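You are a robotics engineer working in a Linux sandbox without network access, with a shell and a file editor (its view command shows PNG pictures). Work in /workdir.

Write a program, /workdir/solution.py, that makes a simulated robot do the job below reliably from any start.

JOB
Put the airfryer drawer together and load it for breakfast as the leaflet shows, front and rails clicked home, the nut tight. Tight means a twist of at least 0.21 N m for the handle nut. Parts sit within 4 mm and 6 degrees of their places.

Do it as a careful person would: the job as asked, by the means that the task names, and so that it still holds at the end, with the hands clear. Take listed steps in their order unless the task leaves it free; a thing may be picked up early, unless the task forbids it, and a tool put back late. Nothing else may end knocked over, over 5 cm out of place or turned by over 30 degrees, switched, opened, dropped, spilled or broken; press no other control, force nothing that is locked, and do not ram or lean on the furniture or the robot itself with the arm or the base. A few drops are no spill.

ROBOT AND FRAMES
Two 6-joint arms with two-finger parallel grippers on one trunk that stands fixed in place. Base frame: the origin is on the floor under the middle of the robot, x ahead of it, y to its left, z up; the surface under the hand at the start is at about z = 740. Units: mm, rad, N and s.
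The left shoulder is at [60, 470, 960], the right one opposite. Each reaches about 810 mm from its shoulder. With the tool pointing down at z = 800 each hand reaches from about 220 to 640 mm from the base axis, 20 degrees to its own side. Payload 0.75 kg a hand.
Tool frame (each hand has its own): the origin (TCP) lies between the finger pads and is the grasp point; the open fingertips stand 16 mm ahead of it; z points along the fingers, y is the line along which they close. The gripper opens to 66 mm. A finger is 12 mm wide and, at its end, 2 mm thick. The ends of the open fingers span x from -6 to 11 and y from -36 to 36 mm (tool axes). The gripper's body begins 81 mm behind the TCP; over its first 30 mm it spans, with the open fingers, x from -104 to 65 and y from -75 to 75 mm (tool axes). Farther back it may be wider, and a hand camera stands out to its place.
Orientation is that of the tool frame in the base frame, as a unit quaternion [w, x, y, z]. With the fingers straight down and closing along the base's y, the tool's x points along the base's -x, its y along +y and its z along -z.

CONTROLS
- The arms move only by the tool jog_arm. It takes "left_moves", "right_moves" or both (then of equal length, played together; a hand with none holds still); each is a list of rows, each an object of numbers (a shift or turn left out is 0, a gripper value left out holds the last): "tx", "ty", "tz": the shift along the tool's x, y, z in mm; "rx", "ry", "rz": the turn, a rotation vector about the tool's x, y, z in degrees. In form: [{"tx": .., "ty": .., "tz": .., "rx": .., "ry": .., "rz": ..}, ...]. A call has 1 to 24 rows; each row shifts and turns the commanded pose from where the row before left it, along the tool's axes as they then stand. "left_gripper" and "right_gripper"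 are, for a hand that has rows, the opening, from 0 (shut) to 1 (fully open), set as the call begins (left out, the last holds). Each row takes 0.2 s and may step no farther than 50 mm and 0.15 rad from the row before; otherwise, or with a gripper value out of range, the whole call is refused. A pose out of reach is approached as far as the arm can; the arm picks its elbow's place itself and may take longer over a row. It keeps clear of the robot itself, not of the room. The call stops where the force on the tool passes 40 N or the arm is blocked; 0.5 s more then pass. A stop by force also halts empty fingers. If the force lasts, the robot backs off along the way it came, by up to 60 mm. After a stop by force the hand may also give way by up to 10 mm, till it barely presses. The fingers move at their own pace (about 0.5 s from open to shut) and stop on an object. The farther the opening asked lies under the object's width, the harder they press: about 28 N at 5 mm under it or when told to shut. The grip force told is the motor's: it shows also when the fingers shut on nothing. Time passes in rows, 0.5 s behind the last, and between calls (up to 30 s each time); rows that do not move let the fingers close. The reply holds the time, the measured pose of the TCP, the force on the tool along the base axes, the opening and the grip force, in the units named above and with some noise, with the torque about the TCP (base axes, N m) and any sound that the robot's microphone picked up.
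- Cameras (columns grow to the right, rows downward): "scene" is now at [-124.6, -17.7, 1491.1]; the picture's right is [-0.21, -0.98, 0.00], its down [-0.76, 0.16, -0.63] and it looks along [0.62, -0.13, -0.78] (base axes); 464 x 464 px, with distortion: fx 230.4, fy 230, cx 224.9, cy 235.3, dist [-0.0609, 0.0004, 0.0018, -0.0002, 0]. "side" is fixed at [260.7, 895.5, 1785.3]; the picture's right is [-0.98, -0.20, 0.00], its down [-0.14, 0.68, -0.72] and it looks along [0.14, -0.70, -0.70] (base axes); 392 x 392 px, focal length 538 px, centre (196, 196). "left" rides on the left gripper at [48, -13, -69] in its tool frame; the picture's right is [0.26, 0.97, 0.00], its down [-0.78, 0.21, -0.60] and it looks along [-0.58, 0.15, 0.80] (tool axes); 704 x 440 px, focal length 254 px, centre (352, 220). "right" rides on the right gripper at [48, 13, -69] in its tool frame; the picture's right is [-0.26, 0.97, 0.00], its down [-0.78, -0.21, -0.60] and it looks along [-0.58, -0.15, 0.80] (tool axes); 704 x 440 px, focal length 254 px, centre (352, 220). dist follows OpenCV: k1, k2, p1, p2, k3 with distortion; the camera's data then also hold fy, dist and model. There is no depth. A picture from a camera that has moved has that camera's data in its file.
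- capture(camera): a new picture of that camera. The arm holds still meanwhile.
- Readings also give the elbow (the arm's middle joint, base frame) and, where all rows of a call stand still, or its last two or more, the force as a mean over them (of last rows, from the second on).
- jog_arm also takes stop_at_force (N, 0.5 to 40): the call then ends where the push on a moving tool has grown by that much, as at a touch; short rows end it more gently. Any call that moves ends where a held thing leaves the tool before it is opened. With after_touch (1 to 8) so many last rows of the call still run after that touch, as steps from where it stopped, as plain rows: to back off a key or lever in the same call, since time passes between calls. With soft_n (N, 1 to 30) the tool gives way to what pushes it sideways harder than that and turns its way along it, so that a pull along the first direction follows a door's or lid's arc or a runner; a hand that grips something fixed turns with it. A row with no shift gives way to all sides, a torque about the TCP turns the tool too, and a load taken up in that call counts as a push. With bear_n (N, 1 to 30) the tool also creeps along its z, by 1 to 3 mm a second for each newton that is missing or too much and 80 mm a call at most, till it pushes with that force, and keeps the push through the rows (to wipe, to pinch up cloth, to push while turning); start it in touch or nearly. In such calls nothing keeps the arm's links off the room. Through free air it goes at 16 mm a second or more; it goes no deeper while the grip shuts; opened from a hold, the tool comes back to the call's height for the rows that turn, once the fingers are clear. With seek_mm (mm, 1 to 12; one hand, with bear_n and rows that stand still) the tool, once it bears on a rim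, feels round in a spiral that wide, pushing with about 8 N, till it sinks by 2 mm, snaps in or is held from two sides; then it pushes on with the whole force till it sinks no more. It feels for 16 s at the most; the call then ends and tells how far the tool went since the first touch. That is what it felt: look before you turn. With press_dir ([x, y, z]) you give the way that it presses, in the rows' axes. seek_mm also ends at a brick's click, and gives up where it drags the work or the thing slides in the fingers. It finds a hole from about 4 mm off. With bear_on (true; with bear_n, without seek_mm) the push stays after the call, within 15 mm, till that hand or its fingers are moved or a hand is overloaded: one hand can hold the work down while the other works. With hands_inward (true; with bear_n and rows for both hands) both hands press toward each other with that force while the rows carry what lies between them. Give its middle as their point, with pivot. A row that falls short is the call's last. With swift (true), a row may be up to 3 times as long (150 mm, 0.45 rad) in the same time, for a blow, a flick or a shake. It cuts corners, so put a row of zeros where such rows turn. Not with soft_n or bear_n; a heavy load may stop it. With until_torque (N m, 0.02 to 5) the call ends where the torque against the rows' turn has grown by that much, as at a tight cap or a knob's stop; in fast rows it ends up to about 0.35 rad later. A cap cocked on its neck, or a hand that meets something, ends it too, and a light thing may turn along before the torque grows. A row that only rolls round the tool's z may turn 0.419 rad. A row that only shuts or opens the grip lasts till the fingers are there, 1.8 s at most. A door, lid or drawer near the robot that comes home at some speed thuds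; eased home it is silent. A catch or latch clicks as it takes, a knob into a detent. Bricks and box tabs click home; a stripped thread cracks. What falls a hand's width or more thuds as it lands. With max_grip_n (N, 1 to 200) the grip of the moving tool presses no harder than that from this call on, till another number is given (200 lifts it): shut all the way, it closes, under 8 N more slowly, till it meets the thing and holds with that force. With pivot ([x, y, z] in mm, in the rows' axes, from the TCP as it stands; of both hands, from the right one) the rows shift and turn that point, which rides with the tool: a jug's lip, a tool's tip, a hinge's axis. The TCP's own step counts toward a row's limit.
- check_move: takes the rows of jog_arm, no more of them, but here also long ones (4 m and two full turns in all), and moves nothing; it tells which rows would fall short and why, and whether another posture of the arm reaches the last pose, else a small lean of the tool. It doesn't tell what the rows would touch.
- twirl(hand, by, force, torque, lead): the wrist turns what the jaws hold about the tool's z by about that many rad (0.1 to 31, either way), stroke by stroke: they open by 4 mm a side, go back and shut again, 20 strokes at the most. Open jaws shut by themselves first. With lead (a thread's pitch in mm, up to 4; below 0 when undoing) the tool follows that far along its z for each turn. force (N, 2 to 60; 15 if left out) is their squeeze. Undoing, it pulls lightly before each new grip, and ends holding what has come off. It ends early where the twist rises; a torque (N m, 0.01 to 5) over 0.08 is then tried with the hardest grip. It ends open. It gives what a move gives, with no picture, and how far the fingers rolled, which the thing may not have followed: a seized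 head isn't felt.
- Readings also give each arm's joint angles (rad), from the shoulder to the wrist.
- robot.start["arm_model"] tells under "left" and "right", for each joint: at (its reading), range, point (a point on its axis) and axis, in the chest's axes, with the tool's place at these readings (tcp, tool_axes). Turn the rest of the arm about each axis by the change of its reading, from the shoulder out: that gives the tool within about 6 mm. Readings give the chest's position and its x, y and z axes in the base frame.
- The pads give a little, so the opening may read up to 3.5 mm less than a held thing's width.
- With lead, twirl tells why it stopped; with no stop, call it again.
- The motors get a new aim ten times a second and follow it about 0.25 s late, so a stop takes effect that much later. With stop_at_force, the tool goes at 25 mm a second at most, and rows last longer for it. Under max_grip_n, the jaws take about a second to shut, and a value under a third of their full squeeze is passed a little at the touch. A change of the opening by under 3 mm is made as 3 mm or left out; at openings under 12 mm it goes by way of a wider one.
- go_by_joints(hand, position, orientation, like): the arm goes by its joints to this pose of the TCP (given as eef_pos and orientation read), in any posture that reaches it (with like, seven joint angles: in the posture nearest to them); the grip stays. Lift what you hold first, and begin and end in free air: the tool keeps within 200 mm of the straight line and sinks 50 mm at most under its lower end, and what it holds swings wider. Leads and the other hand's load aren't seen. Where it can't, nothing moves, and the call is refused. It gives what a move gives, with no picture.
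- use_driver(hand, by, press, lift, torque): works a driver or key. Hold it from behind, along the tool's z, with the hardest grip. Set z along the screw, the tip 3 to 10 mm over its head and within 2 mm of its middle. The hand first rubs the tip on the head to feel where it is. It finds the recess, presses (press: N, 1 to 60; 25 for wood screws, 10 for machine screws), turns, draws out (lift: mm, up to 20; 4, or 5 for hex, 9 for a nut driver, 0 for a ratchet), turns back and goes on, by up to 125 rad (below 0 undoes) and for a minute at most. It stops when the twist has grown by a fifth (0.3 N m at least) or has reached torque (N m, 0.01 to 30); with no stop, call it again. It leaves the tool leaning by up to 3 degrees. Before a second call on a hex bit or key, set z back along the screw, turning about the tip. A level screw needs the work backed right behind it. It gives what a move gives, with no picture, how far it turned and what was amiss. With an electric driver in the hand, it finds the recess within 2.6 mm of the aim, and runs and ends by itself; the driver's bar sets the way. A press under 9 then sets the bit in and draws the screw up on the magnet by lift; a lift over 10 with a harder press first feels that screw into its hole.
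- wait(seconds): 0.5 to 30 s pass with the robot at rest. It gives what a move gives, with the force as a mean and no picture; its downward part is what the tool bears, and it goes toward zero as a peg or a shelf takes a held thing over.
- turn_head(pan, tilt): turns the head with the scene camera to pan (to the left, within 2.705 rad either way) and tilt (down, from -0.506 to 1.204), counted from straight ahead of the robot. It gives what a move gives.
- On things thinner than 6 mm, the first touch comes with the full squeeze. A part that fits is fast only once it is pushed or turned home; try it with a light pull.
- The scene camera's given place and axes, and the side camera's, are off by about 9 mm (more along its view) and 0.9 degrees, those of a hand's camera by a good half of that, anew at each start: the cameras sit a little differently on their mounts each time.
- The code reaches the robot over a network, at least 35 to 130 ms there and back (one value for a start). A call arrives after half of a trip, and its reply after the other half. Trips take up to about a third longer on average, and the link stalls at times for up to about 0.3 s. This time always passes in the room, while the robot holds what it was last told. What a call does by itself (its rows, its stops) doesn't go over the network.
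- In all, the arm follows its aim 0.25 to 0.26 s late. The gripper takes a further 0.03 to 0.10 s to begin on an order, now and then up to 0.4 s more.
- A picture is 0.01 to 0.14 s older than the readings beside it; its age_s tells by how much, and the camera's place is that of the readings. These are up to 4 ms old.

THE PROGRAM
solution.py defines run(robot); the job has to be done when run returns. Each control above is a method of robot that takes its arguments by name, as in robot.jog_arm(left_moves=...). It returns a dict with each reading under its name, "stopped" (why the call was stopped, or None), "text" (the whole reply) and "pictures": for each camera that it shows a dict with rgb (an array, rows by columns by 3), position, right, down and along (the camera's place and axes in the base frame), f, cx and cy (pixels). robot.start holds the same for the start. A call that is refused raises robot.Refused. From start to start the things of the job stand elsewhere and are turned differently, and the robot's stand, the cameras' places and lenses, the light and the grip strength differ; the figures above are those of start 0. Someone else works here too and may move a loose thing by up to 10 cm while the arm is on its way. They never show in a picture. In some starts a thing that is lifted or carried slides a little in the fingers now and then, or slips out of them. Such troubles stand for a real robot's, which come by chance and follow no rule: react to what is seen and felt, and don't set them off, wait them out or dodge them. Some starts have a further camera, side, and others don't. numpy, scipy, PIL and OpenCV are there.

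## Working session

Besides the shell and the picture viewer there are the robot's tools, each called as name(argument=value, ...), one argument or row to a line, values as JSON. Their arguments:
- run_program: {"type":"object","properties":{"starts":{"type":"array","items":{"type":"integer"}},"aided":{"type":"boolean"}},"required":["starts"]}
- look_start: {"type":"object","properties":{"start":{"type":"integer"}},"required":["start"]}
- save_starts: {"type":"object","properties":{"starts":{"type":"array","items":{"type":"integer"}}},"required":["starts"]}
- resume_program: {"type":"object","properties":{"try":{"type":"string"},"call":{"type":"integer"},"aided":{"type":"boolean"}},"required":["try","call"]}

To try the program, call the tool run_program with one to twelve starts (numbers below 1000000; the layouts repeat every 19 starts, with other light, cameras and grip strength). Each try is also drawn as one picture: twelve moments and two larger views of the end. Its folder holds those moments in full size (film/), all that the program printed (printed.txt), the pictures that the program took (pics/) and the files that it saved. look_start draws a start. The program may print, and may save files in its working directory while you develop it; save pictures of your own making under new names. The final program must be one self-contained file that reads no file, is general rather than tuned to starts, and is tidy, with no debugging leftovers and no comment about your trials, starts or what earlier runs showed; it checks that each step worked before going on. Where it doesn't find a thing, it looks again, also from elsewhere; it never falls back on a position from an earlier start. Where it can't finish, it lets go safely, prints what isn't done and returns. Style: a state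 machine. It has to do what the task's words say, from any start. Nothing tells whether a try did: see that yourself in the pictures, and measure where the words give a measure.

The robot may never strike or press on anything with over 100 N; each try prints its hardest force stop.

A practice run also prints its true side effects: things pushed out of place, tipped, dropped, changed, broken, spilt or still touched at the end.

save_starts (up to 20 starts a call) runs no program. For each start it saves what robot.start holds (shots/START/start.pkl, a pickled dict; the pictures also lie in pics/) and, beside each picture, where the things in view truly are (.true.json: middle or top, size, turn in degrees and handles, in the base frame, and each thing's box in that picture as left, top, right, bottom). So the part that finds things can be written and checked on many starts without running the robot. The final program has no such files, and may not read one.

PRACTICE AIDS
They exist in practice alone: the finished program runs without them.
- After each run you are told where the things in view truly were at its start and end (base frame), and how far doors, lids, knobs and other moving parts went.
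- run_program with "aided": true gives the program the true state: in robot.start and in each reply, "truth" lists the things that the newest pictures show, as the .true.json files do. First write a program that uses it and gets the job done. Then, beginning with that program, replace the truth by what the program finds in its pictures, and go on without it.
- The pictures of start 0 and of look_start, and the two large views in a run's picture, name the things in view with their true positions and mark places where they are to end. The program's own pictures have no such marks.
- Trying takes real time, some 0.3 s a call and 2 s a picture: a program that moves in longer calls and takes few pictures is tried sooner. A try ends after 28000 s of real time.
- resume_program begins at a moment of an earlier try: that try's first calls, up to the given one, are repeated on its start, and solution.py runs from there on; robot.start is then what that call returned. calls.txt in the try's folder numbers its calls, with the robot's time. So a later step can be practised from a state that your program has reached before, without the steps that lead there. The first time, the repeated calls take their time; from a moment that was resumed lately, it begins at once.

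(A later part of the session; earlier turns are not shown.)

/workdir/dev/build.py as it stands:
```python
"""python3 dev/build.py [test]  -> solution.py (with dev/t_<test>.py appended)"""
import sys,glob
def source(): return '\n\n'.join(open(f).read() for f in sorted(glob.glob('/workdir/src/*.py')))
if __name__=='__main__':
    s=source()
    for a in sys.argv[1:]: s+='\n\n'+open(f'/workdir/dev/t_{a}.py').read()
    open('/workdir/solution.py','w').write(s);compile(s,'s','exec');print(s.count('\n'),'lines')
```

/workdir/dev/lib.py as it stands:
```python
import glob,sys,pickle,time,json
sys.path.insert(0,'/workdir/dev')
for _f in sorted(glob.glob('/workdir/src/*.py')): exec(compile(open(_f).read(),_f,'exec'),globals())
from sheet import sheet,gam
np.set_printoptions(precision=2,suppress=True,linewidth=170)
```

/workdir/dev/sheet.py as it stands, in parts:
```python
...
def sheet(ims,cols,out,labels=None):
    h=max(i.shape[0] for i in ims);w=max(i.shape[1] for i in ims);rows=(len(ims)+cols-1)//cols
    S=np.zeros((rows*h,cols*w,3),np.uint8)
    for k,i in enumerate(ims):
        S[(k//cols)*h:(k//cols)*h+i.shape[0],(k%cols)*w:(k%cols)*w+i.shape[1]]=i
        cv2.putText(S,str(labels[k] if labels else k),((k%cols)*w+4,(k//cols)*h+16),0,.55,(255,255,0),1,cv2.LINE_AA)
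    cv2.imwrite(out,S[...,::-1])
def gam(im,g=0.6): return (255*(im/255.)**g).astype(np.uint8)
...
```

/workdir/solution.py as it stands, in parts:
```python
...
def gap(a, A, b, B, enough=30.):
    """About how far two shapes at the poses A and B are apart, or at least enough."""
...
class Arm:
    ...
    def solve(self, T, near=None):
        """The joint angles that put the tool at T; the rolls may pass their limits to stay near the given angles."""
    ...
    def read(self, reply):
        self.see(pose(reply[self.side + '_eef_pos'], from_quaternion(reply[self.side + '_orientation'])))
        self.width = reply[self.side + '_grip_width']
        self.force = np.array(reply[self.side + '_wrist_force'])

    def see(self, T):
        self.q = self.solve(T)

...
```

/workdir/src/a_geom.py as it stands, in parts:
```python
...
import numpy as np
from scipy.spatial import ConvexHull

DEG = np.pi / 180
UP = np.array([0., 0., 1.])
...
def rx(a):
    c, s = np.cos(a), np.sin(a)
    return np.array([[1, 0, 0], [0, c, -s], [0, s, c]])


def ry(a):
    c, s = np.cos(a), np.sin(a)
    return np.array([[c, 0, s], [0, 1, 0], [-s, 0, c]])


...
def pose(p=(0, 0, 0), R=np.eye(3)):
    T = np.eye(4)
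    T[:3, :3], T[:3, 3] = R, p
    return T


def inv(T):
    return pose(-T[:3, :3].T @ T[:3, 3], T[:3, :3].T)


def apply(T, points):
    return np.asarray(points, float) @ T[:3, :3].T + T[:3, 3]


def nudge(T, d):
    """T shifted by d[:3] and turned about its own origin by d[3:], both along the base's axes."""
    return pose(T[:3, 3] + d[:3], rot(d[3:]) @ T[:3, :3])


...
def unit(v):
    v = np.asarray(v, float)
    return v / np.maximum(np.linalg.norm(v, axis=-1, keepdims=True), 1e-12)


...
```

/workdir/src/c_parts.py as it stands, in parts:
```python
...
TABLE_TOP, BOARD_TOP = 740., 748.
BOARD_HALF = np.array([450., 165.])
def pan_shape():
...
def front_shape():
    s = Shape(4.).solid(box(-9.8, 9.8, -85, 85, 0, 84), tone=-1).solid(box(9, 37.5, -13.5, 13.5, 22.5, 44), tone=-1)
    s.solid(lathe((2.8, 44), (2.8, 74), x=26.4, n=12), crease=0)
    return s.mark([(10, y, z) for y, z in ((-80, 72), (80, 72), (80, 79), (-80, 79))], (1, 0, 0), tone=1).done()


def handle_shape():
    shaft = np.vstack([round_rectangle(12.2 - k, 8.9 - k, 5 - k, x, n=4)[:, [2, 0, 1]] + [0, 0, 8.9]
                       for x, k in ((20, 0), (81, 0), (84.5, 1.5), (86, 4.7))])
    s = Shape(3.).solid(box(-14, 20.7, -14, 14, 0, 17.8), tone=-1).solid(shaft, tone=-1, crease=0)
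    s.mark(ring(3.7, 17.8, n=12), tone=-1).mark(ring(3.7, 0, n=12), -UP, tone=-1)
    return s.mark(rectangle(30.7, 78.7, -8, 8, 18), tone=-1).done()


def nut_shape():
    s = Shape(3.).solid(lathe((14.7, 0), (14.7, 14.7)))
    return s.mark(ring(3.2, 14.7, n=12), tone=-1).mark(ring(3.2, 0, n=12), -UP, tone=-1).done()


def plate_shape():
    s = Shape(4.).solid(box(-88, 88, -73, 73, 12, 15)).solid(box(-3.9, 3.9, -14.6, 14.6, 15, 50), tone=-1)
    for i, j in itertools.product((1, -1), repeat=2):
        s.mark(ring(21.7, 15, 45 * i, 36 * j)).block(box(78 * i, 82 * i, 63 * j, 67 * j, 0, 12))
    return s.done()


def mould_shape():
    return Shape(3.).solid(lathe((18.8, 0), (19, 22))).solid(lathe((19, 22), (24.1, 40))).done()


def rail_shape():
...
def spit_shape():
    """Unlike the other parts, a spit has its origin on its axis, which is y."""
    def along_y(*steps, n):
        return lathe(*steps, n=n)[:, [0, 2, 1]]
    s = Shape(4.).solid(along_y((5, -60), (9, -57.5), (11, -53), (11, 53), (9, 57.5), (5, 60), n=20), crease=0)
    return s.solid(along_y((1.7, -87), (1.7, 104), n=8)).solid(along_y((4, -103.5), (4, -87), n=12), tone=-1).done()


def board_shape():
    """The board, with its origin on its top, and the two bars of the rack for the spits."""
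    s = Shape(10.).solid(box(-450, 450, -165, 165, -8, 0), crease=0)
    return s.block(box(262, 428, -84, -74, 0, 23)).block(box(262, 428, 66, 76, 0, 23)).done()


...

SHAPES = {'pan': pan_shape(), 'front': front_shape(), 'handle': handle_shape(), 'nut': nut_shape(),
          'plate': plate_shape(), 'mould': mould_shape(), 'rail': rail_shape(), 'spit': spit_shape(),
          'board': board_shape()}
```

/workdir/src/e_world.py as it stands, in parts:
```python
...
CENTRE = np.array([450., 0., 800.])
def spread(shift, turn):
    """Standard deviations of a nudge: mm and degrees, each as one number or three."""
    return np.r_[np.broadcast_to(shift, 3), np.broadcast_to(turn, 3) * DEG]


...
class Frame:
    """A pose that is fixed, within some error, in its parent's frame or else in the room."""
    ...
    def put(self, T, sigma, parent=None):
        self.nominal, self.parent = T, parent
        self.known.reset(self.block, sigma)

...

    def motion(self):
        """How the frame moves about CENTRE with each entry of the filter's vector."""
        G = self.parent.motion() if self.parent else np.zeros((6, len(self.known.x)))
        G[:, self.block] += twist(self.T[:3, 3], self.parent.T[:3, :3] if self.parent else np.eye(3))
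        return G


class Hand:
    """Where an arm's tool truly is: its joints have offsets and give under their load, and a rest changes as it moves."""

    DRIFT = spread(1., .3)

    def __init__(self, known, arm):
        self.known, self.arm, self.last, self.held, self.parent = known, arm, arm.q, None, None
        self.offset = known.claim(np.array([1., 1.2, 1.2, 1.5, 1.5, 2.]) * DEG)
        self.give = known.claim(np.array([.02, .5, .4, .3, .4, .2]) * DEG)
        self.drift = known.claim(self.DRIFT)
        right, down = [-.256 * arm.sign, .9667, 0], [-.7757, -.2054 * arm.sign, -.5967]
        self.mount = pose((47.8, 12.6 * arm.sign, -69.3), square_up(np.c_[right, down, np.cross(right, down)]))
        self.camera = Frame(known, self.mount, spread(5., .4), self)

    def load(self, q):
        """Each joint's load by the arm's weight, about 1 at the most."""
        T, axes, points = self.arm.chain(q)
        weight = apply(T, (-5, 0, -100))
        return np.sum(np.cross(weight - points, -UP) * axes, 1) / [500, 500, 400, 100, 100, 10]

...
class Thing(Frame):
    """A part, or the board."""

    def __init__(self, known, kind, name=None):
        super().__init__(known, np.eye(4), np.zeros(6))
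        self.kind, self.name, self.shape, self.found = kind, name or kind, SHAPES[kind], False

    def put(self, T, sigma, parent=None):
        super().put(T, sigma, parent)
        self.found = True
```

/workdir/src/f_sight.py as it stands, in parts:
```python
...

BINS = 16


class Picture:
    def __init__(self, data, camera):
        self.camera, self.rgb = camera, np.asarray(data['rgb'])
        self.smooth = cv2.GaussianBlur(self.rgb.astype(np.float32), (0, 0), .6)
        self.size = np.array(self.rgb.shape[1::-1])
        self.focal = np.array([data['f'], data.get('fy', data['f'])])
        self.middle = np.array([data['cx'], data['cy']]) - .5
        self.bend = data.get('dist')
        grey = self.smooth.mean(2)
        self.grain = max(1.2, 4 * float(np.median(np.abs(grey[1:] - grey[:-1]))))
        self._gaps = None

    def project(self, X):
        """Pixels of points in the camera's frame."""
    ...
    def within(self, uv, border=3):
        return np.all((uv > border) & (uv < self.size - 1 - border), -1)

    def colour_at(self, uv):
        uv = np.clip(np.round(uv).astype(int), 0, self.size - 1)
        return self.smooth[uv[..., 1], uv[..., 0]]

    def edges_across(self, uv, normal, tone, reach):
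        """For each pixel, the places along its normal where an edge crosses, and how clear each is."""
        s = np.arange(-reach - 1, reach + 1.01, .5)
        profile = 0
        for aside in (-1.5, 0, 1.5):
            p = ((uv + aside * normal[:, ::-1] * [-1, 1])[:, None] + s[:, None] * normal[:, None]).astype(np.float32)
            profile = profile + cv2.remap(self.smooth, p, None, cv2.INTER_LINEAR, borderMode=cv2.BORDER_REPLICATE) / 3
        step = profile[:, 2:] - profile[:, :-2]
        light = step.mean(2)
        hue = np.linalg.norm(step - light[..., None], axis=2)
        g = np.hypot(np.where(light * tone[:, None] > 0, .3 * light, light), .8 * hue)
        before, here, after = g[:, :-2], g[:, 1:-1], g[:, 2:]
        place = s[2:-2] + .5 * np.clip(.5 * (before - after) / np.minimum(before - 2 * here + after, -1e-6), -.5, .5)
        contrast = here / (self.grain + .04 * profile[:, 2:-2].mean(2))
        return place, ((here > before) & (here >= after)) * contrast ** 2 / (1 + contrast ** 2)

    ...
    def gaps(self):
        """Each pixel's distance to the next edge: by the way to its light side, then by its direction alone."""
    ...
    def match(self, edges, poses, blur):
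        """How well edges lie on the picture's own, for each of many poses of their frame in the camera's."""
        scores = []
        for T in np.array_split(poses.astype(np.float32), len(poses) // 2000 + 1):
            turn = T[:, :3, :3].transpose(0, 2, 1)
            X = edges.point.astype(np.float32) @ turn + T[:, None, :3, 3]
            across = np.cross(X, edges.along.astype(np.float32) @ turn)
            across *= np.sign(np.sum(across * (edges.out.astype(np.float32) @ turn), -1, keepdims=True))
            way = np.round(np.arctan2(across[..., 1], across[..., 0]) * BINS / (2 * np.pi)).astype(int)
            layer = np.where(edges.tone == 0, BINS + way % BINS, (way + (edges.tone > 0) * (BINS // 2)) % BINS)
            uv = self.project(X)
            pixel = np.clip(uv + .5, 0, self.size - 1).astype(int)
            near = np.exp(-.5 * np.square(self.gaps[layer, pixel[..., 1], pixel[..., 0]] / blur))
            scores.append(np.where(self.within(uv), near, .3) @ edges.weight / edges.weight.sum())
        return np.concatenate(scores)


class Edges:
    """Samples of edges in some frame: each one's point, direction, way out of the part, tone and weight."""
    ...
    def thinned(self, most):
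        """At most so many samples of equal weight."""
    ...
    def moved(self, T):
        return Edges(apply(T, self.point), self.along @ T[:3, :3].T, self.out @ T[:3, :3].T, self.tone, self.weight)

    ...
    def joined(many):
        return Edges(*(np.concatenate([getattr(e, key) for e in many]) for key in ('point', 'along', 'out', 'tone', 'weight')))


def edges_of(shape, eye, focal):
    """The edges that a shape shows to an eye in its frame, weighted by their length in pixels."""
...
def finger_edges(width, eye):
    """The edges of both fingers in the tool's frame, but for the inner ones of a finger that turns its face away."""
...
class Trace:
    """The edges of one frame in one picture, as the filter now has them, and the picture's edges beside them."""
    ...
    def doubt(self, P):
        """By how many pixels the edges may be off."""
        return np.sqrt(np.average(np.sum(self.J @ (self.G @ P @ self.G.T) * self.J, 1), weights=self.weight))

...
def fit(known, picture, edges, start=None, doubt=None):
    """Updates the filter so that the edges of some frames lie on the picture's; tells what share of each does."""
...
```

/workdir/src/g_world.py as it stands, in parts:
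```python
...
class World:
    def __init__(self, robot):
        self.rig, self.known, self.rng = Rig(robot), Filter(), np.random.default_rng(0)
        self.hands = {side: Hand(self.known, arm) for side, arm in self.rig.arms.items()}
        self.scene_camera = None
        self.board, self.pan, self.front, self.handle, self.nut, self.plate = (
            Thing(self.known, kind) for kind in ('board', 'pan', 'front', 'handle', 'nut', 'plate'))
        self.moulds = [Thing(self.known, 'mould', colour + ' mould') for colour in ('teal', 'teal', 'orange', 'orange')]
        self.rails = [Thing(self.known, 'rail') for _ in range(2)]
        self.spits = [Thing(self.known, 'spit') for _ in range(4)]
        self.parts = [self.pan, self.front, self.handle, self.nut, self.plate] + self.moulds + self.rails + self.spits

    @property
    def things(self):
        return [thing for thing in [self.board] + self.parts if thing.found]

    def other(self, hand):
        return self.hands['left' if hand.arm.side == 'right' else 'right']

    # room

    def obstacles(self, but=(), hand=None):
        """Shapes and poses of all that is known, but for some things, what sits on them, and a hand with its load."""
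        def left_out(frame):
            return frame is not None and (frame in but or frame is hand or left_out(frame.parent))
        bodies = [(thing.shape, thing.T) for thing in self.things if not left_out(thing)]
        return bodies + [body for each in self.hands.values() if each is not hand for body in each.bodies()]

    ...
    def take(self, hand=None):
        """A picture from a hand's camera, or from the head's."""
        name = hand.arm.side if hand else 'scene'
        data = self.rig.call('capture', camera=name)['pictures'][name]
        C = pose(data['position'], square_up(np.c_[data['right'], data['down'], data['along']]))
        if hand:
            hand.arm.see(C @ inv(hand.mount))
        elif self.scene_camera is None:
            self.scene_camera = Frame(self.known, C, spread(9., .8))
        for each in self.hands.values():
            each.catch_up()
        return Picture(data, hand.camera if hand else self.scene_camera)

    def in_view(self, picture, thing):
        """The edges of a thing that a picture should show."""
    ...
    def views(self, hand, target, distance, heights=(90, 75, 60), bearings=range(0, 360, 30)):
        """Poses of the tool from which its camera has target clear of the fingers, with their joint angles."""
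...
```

View /workdir/view/s.png

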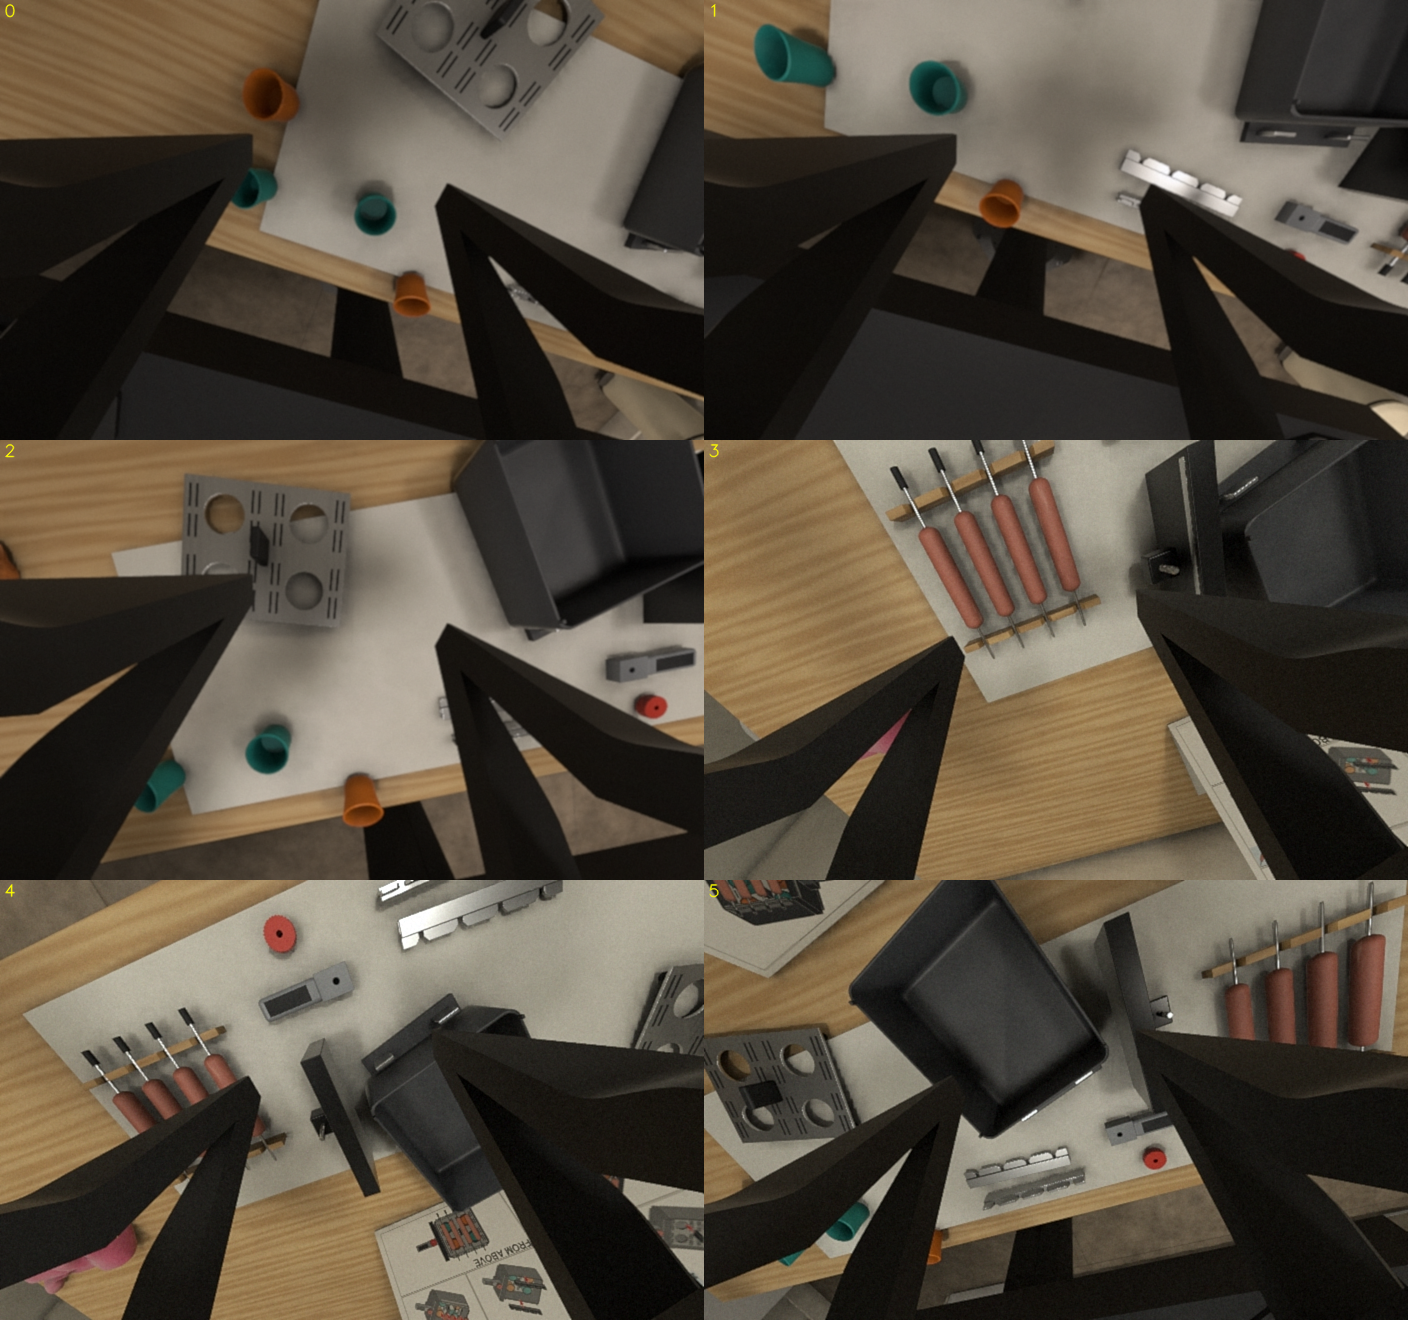

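View /workdir/view/t.png

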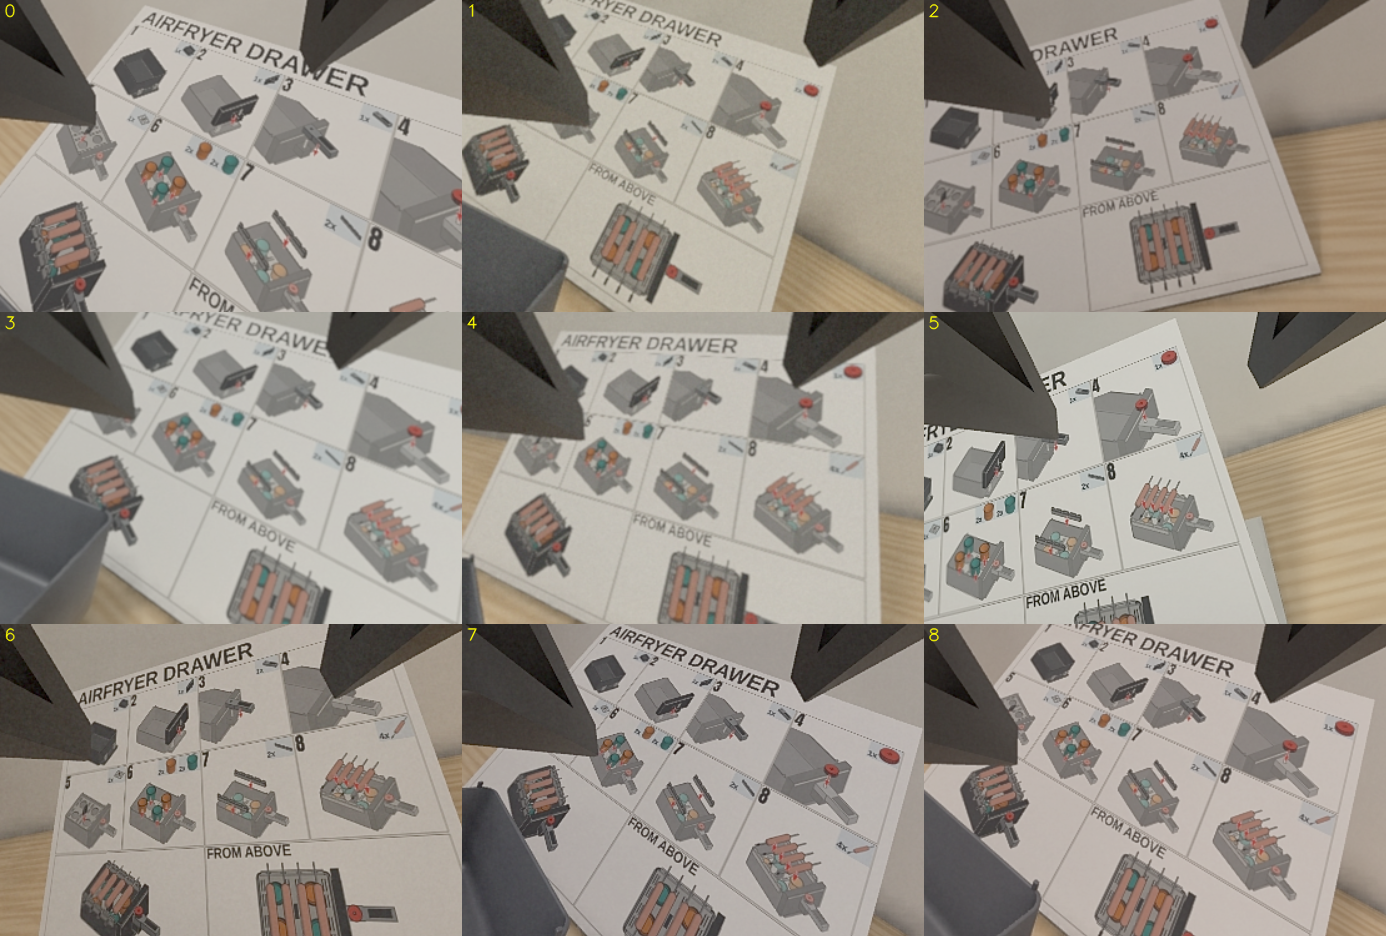

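```bash
cd /workdir
python3 - <<'E'
s=open('/workdir/src/c_parts.py').read()
i=s.index("SHAPES = {")
s=s[:i]+'''
class Kind:
    """What is known beforehand of a kind of part.

    spots are points inside it, which have its colour in any picture; rests are the turns in which it can lie on a
    top, each with the period of its look about the vertical (0 where it is round)."""

    def __init__(self, shape, spots=(), rests=(), middle=None):
        self.shape, self.spots = shape, np.array(spots, float).reshape(-1, 3)
        self.middle = shape.centre if middle is None else np.array(middle, float)
        self.rests = []
        for R, period in rests:
            foot = R @ self.middle * [1, 1, 0] + UP * (shape.all @ R[2]).min()
            self.rests.append((pose(-foot, R), period * DEG))


UPRIGHT = np.eye(3)
KINDS = {
    'board': Kind(board_shape()),
    'pan': Kind(pan_shape(), [(x, y, 30) for x in (-70, 0, 70) for y in (-55, 0, 55)], [(UPRIGHT, 360)], (0, 0, 30)),
    'front': Kind(front_shape(), [(0, y, z) for y in (-65, 0, 65) for z in (15, 55)],
                  [(UPRIGHT, 360), (ry(-90 * DEG), 360)], (0, 0, 42)),
    'handle': Kind(handle_shape(), [(x, 0, 9) for x in (12, 25, 45, 65, 78)], [(UPRIGHT, 360)]),
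    'nut': Kind(nut_shape(), [(x, y, 9) for x in (-7, 7) for y in (-7, 7)], [(UPRIGHT, 0)]),
    'plate': Kind(plate_shape(), [(0, y, z) for y in (-7, 7) for z in (28, 40)], [(UPRIGHT, 180)]),
    'mould': Kind(mould_shape(), [(x, y, z) for x, y, z in ((0, 0, 8), (12, 0, 30), (-12, 0, 30), (0, 12, 30), (0, -12, 30))],
                  [(UPRIGHT, 0)]),
    'rail': Kind(rail_shape(), [(x, 0, 9) for x in (-70, -35, 0, 35, 70)], [(UPRIGHT, 180), (rx(90 * DEG), 360)]),
    'spit': Kind(spit_shape(), [(0, y, 0) for y in (-48, -24, 0, 24, 48)], [(UPRIGHT, 360)])}
'''
open('/workdir/src/c_parts.py','w').write(s)
s=open('/workdir/src/e_world.py').read()
s=s.replace('''    def __init__(self, known, kind, name=None):
        super().__init__(known, np.eye(4), np.zeros(6))
        self.kind, self.name, self.shape, self.found = kind, name or kind, SHAPES[kind], False
''','''    def __init__(self, known, kind, colour):
        super().__init__(known, np.eye(4), np.zeros(6))
        self.kind, self.colour, self.shape, self.found = KINDS[kind], colour, KINDS[kind].shape, False
        self.name = f'{colour} {kind}' if kind == 'mould' else kind

    @property
    def middle(self):
        return apply(self.T, self.kind.middle)
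''')
open('/workdir/src/e_world.py','w').write(s)
s=open('/workdir/src/g_world.py').read()
a=s.index("        self.board, self.pan, self.front");b=s.index("        self.parts =")
s=s[:a]+'''        self.board, self.pan, self.front, self.handle, self.nut, self.plate = (Thing(self.known, *what) for what in (
            ('board', 'grey'), ('pan', 'dark'), ('front', 'dark'), ('handle', 'slate'), ('nut', 'red'), ('plate', 'dark')))
        self.moulds = [Thing(self.known, 'mould', colour) for colour in ('teal', 'teal', 'orange', 'orange')]
        self.rails = [Thing(self.known, 'rail', 'grey') for _ in range(2)]
        self.spits = [Thing(self.known, 'spit', 'pink') for _ in range(4)]
'''+s[b:]
open('/workdir/src/g_world.py','w').write(s)
E
cat > src/h_find.py <<'E'
# ---------------------------------------------------------------- following and finding things in pictures

def nudged(poses, d):
    """Many poses, each with its own nudge."""
    out = np.array(np.broadcast_to(poses, (len(d), 4, 4)))
    out[:, :3, :3] = Rotation.from_rotvec(d[:, 3:]).as_matrix() @ out[:, :3, :3]
    out[:, :3, 3] += d[:, :3]
    return out


def distinct(points, scores, apart, most):
    """The indices of the best few that lie apart from each other; points has a row of numbers for each."""
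    order, chosen = np.argsort(-scores), []
    while len(order) and len(chosen) < most:
        chosen.append(order[0])
        order = order[np.linalg.norm(points[order] - points[order[0]], axis=1) > apart]
    return np.array(chosen, int)


def best_fit(known, picture, edges, starts, doubt):
    """Fits from each of several starts, and keeps the fit with the most support."""
    before, results = (known.x, known.P), []
    for start in starts:
        known.x, known.P = before[0].copy(), before[1].copy()
        support = fit(known, picture, edges, start, doubt)
        results.append((sum(support[f] * edges[f].weight.sum() for f in edges), known.x, known.P, support))
    _, known.x, known.P, support = max(results, key=lambda result: result[0])
    return support


def acquire(world, picture, edges):
    """Fits edges that may be far off, all by the same motion: many such motions are tried first."""
    known, C = world.known, picture.camera.T
    G = next(iter(edges)).motion() - picture.camera.motion()
    S = G @ known.P @ G.T + np.diag(spread(.01, .001) ** 2)
    root = np.linalg.cholesky(S)
    room = Edges.joined([e.moved(pose(-CENTRE) @ frame.T) for frame, e in edges.items()]).thinned(90)
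    draws = world.rng.normal(size=(4000, 6)) * 1.2
    for blur, step in ((9, .45), (6, .3), (4, .2), (3, .12), (2, 0)):
        scores = picture.match(room, inv(C) @ nudged(pose(CENTRE), draws @ root.T), blur) - .004 * np.sum(draws ** 2, 1)
        best = draws[distinct(draws, scores, .8, 25 if step else 3)]
        draws = np.vstack([best, np.repeat(best, 60, 0) + world.rng.normal(size=(60 * len(best), 6)) * step])
    return best_fit(known, picture, edges, [known.x + known.P @ G.T @ np.linalg.solve(S, root @ d) for d in best], 2.5)


def track(world, picture):
    """Fits all that a picture should show. Tells the support for each such thing; those that lack it don't count."""
    known = world.known
    for _ in range(2):
        edges = {thing: world.in_view(picture, thing) for thing in world.things}
        edges = {thing: e for thing, e in edges.items() if e.weight.sum() > 6}
        loose = {thing: e for thing, e in edges.items() if not thing.carried}
        if not loose or min(Trace(picture, thing, e).doubt(known.P) for thing, e in loose.items()) < 4.5:
            break
        P = known.P.copy()
        acquire(world, picture, loose)
        known.P = P
        edges = {thing: world.in_view(picture, thing) for thing in edges}
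        edges = {thing: e for thing, e in edges.items() if e.weight.sum() > 6}
        return settle_on(known, picture, edges, 2.)
    return settle_on(known, picture, edges, None)


def settle_on(known, picture, edges, doubt):
    before, seen = (known.x.copy(), known.P.copy()), {}
    while edges:
        support = fit(known, picture, edges, doubt=doubt)
        seen.update({thing: Sighting(share, edges[thing].weight.sum()) for thing, share in support.items()})
        if min(support.values()) > .4:
            break
        known.x, known.P = before[0].copy(), before[1].copy()
        edges = {thing: e for thing, e in edges.items() if support[thing] > .4}
    return seen


class Sighting:
    """What share of a thing's edges a picture bore out, and how much edge there was to see."""

    def __init__(self, share, amount):
        self.share, self.amount, self.evidence = share, amount, (share - .45) * amount


def on_top(world, kind, rest, x, y, yaw):
    """The poses of a part that lies at these places: on the board, on the table, or across the board's edge."""
    n, B = len(x), world.board.T
    poses = nudged(rest, np.c_[np.zeros((n, 5)), yaw])
    poses[:, :3, 3] = Rotation.from_rotvec(np.outer(yaw, UP)).apply(rest[:3, 3]) + np.c_[x, y, np.full(n, BOARD_TOP)]
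    local = apply(inv(B), np.c_[x, y, np.full(n, BOARD_TOP)])[:, :2]
    axis = np.argmax(np.abs(local) - BOARD_HALF, 1)
    beyond = np.max(np.abs(local) - BOARD_HALF, 1)
    out = B[:3, axis].T * np.sign(local[np.arange(n), axis])[:, None]
    corners = apply(rest, kind.shape.all)
    foot = Rotation.from_rotvec(np.outer(-yaw, UP)).apply(out) @ corners[corners[:, 2] < 3].T
    step = BOARD_TOP - TABLE_TOP
    across = (beyond > 0) & (beyond + foot.min(1) < 0)
    tilt = np.where(across, np.arcsin(step / np.maximum(beyond + foot.max(1), 2 * step)), 0)
    hinge = np.c_[x, y, np.full(n, BOARD_TOP)] - out * beyond[:, None]
    turn = Rotation.from_rotvec(np.cross(UP, out) * tilt[:, None])
    poses[:, :3, :3], poses[:, :3, 3] = turn.as_matrix() @ poses[:, :3, :3], hinge + turn.apply(poses[:, :3, 3] - hinge)
    poses[:, 2, 3] -= step * ((beyond > 0) & ~across)
    return poses


def resting_doubt(world, thing, T):
    """How unsure a part's pose is that was just seen or put there; near the board's edge it may be tilted."""
    corners = apply(inv(world.board.T) @ T, thing.shape.all)
    beyond = np.max(np.abs(corners[:, :2]) - BOARD_HALF, 1)
    if beyond.min() < 8 and beyond.max() > -3:
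        return spread((4, 4, 2), (*[min(8, 300 / thing.shape.radius)] * 2, 4))
    return spread((4, 4, .3), (.5, .5, 4))


def rate(picture, kind, poses, blur):
    """How well a part matches a picture in each of many poses."""
    seen_as = inv(picture.camera.T) @ poses
    eyes = -np.einsum('nji,nj->ni', seen_as[:, :3, :3], seen_as[:, :3, 3]) - kind.middle
    keys = np.round(np.c_[unit(eyes) * 3.5, 2 * np.log(np.linalg.norm(eyes, axis=1))]).astype(int)
    keys, group = np.unique(keys, axis=0, return_inverse=True)
    scores = np.zeros(len(poses))
    for k, key in enumerate(map(tuple, keys)):
        if key not in kind.shape.views:
            eye = kind.middle + unit(np.add(key[:3], .01)) * np.exp(key[3] / 2)
            kind.shape.views[key] = edges_of(kind.shape, eye, 100.).thinned(56)
        members = np.flatnonzero(group.ravel() == k)
        scores[members] = picture.match(kind.shape.views[key], seen_as[members], blur)
    return scores


def coloured(picture, thing, poses):
    """Whether most spots of a part are in plain view, and have its colour, in each of many poses."""
    seen_as = inv(picture.camera.T) @ poses
    X = thing.kind.spots @ seen_as[:, :3, :3].transpose(0, 2, 1) + seen_as[:, None, :3, 3]
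    uv = picture.project(X)
    free = picture.free(uv) & (X[..., 2] > 30)
    right = picture.shows(thing.colour, uv) & free
    return (free.mean(1) > .55) & (right.sum(1) >= .7 * free.sum(1))


def candidates(world, picture, thing, centre, radius, lay):
    """The few poses within radius of centre in which a part matches a picture best."""
    kind, found = thing.kind, []
    scale = np.linalg.norm(picture.camera.T[:3, 3] - centre) / picture.focal[0]
    step = np.clip(kind.shape.radius / 8, 5, 12) * np.clip(scale, .7, 1.3)
    grid = np.mgrid[-radius:radius + 1:step, -radius:radius + 1:step].reshape(2, -1).T
    grid = grid[np.linalg.norm(grid, axis=1) <= radius] + centre[:2]
    for rest, period in kind.rests:
        turn = 1.2 * step / kind.shape.radius
        inside = np.c_[grid, np.full(len(grid), BOARD_TOP + apply(rest, kind.spots.mean(0))[2])]
        X = apply(inv(picture.camera.T), inside)
        near = grid[picture.free(picture.project(X)) & (X[:, 2] > 30) & picture.shows(thing.colour, picture.project(X), 3)]
        yaws = np.arange(0, max(period, 1e-3), turn)
        draws = np.c_[np.repeat(near, len(yaws), 0), np.tile(yaws, len(near))]
        for shrink, most in ((.5, 30), (.3, 12), (.15, 6), (0, 3)):
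            if not len(draws):
                break
            poses = lay(world, kind, rest, *draws.T)
            right = coloured(picture, thing, poses)
            draws, poses = draws[right], poses[right]
            if not len(draws):
                break
            scores = rate(picture, kind, poses, max(1.3, 1.3 * shrink * step / scale))
            cycle = draws[:, 2] * 2 * np.pi / max(period, 1e-3) * (period > 0)
            best = distinct(np.c_[draws[:, :2], 30 * np.cos(cycle), 30 * np.sin(cycle)], scores, 1.5 * step, most)
            if not shrink:
                found += [(scores[k], poses[k]) for k in best]
            noise = world.rng.normal(size=(40 * len(best), 3)) * shrink * [step, step, turn * (period > 0)]
            draws = np.vstack([draws[best], np.repeat(draws[best], 40, 0) + noise])
    found.sort(key=lambda each: -each[0])
    return [T for score, T in found[:4] if score > max(.36, found[0][0] - .2)]


def try_poses(world, picture, thing, poses, doubt=resting_doubt, parent=None):
    """Fits a part from each of some poses, and keeps the best fit, if that is a good one."""
    known, others = world.known, world.obstacles(but=(thing, world.board))
    before, results = (known.x.copy(), known.P.copy(), thing.nominal, thing.parent, thing.found), []
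    for T in poses:
        thing.put(T if parent is None else inv(parent.T) @ T, doubt(world, thing, T), parent)
        edges = world.in_view(picture, thing)
        whole = edges_of(thing.shape, apply(inv(T), picture.camera.T[:3, 3]), picture.focal[0]).weight.sum()
        if edges.weight.sum() > max(5, .35 * whole):
            sighting = Sighting(fit(known, picture, {thing: edges}, doubt=2.5)[thing], edges.weight.sum())
            if sighting.share > .58 and (parent or all(gap(thing.shape, thing.T, *other, 0) > -5 for other in others)):
                results.append((sighting, (known.x.copy(), known.P.copy(), thing.nominal, parent, True)))
        known.x, known.P = before[0].copy(), before[1].copy()
    sighting, state = max(results, key=lambda result: result[0].evidence, default=(None, before))
    known.x, known.P, thing.nominal, thing.parent, thing.found = state
    return sighting


def find(world, picture, thing, centre, radius, lay=on_top):
    """Searches a picture for a part that lies within radius of centre."""
    picture.blind = blind_spots(world, picture, thing)
    poses = candidates(world, picture, thing, centre, radius, lay)
    picture.blind = None
    return try_poses(world, picture, thing, poses)


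def blind_spots(world, picture, but):
    """The pixels that are taken by the hands and by known parts."""
    C, mask = picture.camera.T, np.zeros(picture.size[::-1], np.uint8)
    bodies = [(thing.shape, thing.T) for thing in world.things if thing not in (but, world.board)]
    for hand in world.hands.values():
        bodies += hand.bodies()[:2 if picture.camera is hand.camera else 3]
    for shape, T in bodies:
        for corners in shape.corners:
            X = apply(inv(C) @ T, corners)
            if X[:, 2].max() > 20:
                X[:, 2] = np.maximum(X[:, 2], 3)
                cv2.fillConvexPoly(mask, cv2.convexHull(np.clip(picture.project(X), -9e3, 9e3).astype(np.int32)), 1)
    return mask > 0


def take_white(world, picture):
    """Tells a picture the colour of the board in it."""
    grid = np.mgrid[-440:441:20, -155:156:20, 0:1].reshape(3, -1).T
    X = apply(inv(picture.camera.T) @ world.board.T, grid)
    picture.blind = blind_spots(world, picture, None)
    uv = picture.project(X)
    colours = picture.colour_at(uv[picture.free(uv) & (X[:, 2] > 30)])
    picture.blind = None
    if len(colours) > 15:
        picture.camera.white = np.median(colours[colours.min(1) >= np.median(colours.min(1))], 0)


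def find_board(world, picture):
    """The board lies across the robot's view, with its rack on the right."""
    known, board = world.known, world.board
    x, y, yaw = (a.ravel() for a in np.mgrid[340:640:10, -340:300:14, -112:-67:2.5])
    poses = nudged(pose((0, 0, BOARD_TOP)), np.c_[x, y, np.zeros((len(x), 3)), yaw * DEG])
    edges = edges_of(board.shape, np.array([0, -600., 700.]), 100.).thinned(80)
    scores = picture.match(edges, inv(picture.camera.T) @ poses, 3.)
    before, results = (known.x.copy(), known.P.copy()), []
    for k in distinct(np.c_[x, y, 7 * yaw], scores, 30, 6):
        board.put(poses[k], spread((30, 30, .1), (.03, .03, 3)))
        share = fit(known, picture, {board: world.in_view(picture, board)}, doubt=4.)[board]
        results.append((share, known.x, known.P, poses[k]))
        known.x, known.P = before[0].copy(), before[1].copy()
    share, known.x, known.P, board.nominal = max(results, key=lambda result: result[0])
    return share
E
python3 - <<'E'
s=open('/workdir/src/a_geom.py').read()
s=s.replace("from scipy.spatial import ConvexHull\n","from scipy.spatial import ConvexHull\nfrom scipy.spatial.transform import Rotation\n")
open('/workdir/src/a_geom.py','w').write(s)
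s=open('/workdir/src/f_sight.py').read()
s=s.replace("        self._gaps = None\n","        self.blind, self._gaps, self._masks = None, None, {}\n")
s=s.replace('''    def edges_across(''','''    def free(self, uv):
        """Whether pixels lie in the picture and outside its blind spots."""
        if self.blind is None:
            return self.within(uv)
        pixel = np.clip(uv + .5, 0, self.size - 1).astype(int)
        return self.within(uv) & ~self.blind[pixel[..., 1], pixel[..., 0]]

    def shows(self, colour, uv, slack=0):
        """Whether there is a colour at pixels, or within slack of them."""
        if (colour, slack) not in self._masks:
            rgb = (self.smooth + 2) / self.camera.white
            mask = COLOURS[colour](rgb.mean(2), np.log(rgb[..., 0] / rgb[..., 1]), np.log(rgb[..., 1] / rgb[..., 2]))
            if colour == 'grey':
                mask &= self.gaps.min(0) < 9
            self._masks[colour, slack] = cv2.dilate(mask.astype(np.uint8), np.ones((2 * slack + 1,) * 2)) > 0
        pixel = np.clip(uv + .5, 0, self.size - 1).astype(int)
        return self._masks[colour, slack][pixel[..., 1], pixel[..., 0]]

    def edges_across(''')
s=s.replace("np.where(self.within(uv), near, .3)","np.where(self.free(uv), near, .35)")
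s=s.replace("BINS = 16\n",'''BINS = 16

# Colours by their brightness and the logarithms of red over green and green over blue, all beside the board's white.
COLOURS = {'dark': lambda light, red, yellow: (light < .62) & (np.hypot(red, yellow) < .3),
           'slate': lambda light, red, yellow: (light < .9) & (np.abs(red) < .2) & (yellow < .12),
           'grey': lambda light, red, yellow: np.hypot(red, yellow) < .2,
           'red': lambda light, red, yellow: (red > .7) & (yellow < .3),
           'pink': lambda light, red, yellow: (red > .3) & (red < .9) & (yellow > -.05) & (yellow < .35),
           'orange': lambda light, red, yellow: (red > .45) & (yellow > .5),
           'teal': lambda light, red, yellow: red < -.45}
''')
open('/workdir/src/f_sight.py','w').write(s)
s=open('/workdir/src/e_world.py').read()
s=s.replace('''    def motion(self):
        """How the frame moves''','''    @property
    def carried(self):
        return isinstance(self.parent, Hand) or (self.parent is not None and self.parent.carried)

    def motion(self):
        """How the frame moves''')
s=s.replace('''class Hand:''','''class Camera(Frame):
    white = np.full(3, 150.)


class Hand:''')
s=s.replace("self.camera = Frame(","self.camera = Camera(")
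open('/workdir/src/e_world.py','w').write(s)
s=open('/workdir/src/g_world.py').read()
s=s.replace("self.scene_camera = Frame(","self.scene_camera = Camera(")
open('/workdir/src/g_world.py','w').write(s)
E
cat >> dev/lib.py <<'E'
def overlay(w,pic,z=1,ctr=None,size=None,g=.7,fingers=False,things=None):
    im=gam(pic.rgb,g);size=size or tuple(int(v*z) for v in pic.size);ctr=pic.size/2-.5 if ctr is None else ctr;o=np.array(size)/2-.5-z*np.array(ctr)
    im=cv2.warpAffine(im,np.array([[z,0,o[0]],[0,z,o[1]]],float),size,flags=cv2.INTER_CUBIC);C=inv(pic.camera.T)
    for t in things or w.things:
        e=w.in_view(pic,t)
        if not len(e): continue
        for p in pic.project(apply(C@t.T,e.point)): cv2.circle(im,tuple(((p*z+o)*16).astype(int)),12,(0,255,0),-1,cv2.LINE_AA,4)
    if fingers:
        for h in w.hands.values():
            if h.camera is pic.camera:
                for s,T in h.bodies()[:2]:
                    X=apply(C@T,s.skin)
                    for p in pic.project(X[X[:,2]>5]): cv2.circle(im,tuple((np.clip(p*z+o,-99,3000)*16).astype(int)),12,(255,0,255),-1,cv2.LINE_AA,4)
    return im
TN={'pan':'fryer pan','front':'drawer front','handle':'drawer handle','nut':'handle nut','plate':'crisper plate','teal mould':'teal egg mould','orange mould':'orange egg mould','rail':'notched rail','spit':'sausage spit','board':'white kitchen board'}
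def versus(t,truth):
    c=apply(t.T,t.shape.centre);o=[x for x in truth if x['name']==TN[t.name]]
    if not o: return None,None
    x=min(o,key=lambda x:np.linalg.norm(c-x['centre']));return c-x['centre'],x
class Replay:
    Refused=ValueError
    def __init__(s,f): s.log=pickle.load(open(f,'rb'));s.start=s.log[0][1];s.k=0
    def until_capture(s,w):
        while True:
            s.k+=1
            if s.k>=len(s.log): return None
            c,r=s.log[s.k]
            if c=='capture': s.r=r;return list(r['pictures'])[0]
            for a in w.rig.arms.values(): a.read(r)
    def capture(s,camera): return s.r
E
cat > dev/det0.py <<'E'
from lib import *
ims=[];stat={}
for s in map(int,sys.argv[1:]):
    R=Replay(f'/workdir/runs/010_start{s}/log.pkl');w=World(R);n=0;truth=R.start['truth'];t0=time.time()
    while (name:=R.until_capture(w)) and n<11:
        h=w.hands.get(name);pic=w.take(h);t1=time.time()
        if n<4:
            e={h:finger_edges(h.arm.width,h.camera.local[:3,3])}
            sup=acquire(w,pic,e) if n%2==0 else fit(w.known,pic,e)
            if n%2: print(name,'fingers %.2f'%sup[h],w.known.x[h.camera.block]*[1,1,1,57,57,57],end='; ')
        elif n==4:
            print('board %.2f'%find_board(w,pic),versus(w.board,truth)[0]);take_white(w,pic);ims.append(overlay(w,pic,1.5,size=(704,440)))
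        else:
            seen=track(w,pic);take_white(w,pic);print(n,name,' '.join(f'{t.name}:{v.share:.2f}' for t,v in seen.items()),'|',end=' ')
            for t in w.parts:
                if not t.found:
                    c=pic.camera.T;v=find(w,pic,t,np.r_[c[:2,3],748],420)
                    if v: print(f'{t.name}:{v.share:.2f}/{v.amount:.0f}',end=' ')
            print('%.1fs'%(time.time()-t1));ims.append(overlay(w,pic,fingers=n==5))
        n+=1
    print(s,'%.0fs'%(time.time()-t0),*[f'{t.name} '+(str(np.round(versus(t,truth)[0]).astype(int)) if t.found else 'MISSING') for t in [w.board]+w.parts])
sheet(ims[:8],2,'/workdir/view/s.png')
E
cd dev; python3 det0.py 102
```

```text
left fingers 0.83 [-8.52  2.65  6.34 -0.03  0.08  0.12]; right fingers 0.85 [-4.45  2.49  4.8  -0.52  0.17  0.02]; board 0.76 [21.7  21.32  0.5 ]
5 left board:0.74 | front:0.80/17 plate:0.67/79 teal mould:0.81/20 teal mould:0.62/13 orange mould:0.59/27 orange mould:0.62/23 3.4s
6 left board:0.80 front:0.40 teal mould:0.79 teal mould:0.25 orange mould:0.61 | handle:0.74/23 rail:0.78/60 rail:0.59/42 2.4s
7 left board:0.71 front:0.31 handle:0.64 plate:0.71 teal mould:0.69 teal mould:0.23 orange mould:0.59 rail:0.30 | nut:0.82/6 1.0s
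8 right board:0.81 front:0.12 rail:0.31 | spit:0.76/40 spit:0.77/37 spit:0.74/42 spit:0.73/41 1.7s
9 right board:0.28 handle:0.18 nut:0.23 plate:0.26 rail:0.38 rail:0.28 spit:0.68 spit:0.52 spit:0.68 spit:0.72 | pan:0.62/75 0.9s
10 right board:0.34 pan:0.70 front:0.21 handle:0.23 nut:0.27 plate:0.30 orange mould:0.34 rail:0.28 rail:0.38 spit:0.53 spit:0.31 spit:0.55 spit:0.60 | 0.3s
102 12s board [16 15  1] pan [ 4 28  7] front [ 45 213   1] handle [19 11  0] nut [19 10  0] plate [10 17  1] teal mould [ 9 13  0] teal mould [ 0 28 -5] orange mould [ 6 16 -2] orange mould [10 11 -1] rail [15 11  0] rail [ 141 -115    8] spit [24 14 -4] spit [20 21 -4] spit [21 18 -4] spit [22 16 -4]
```

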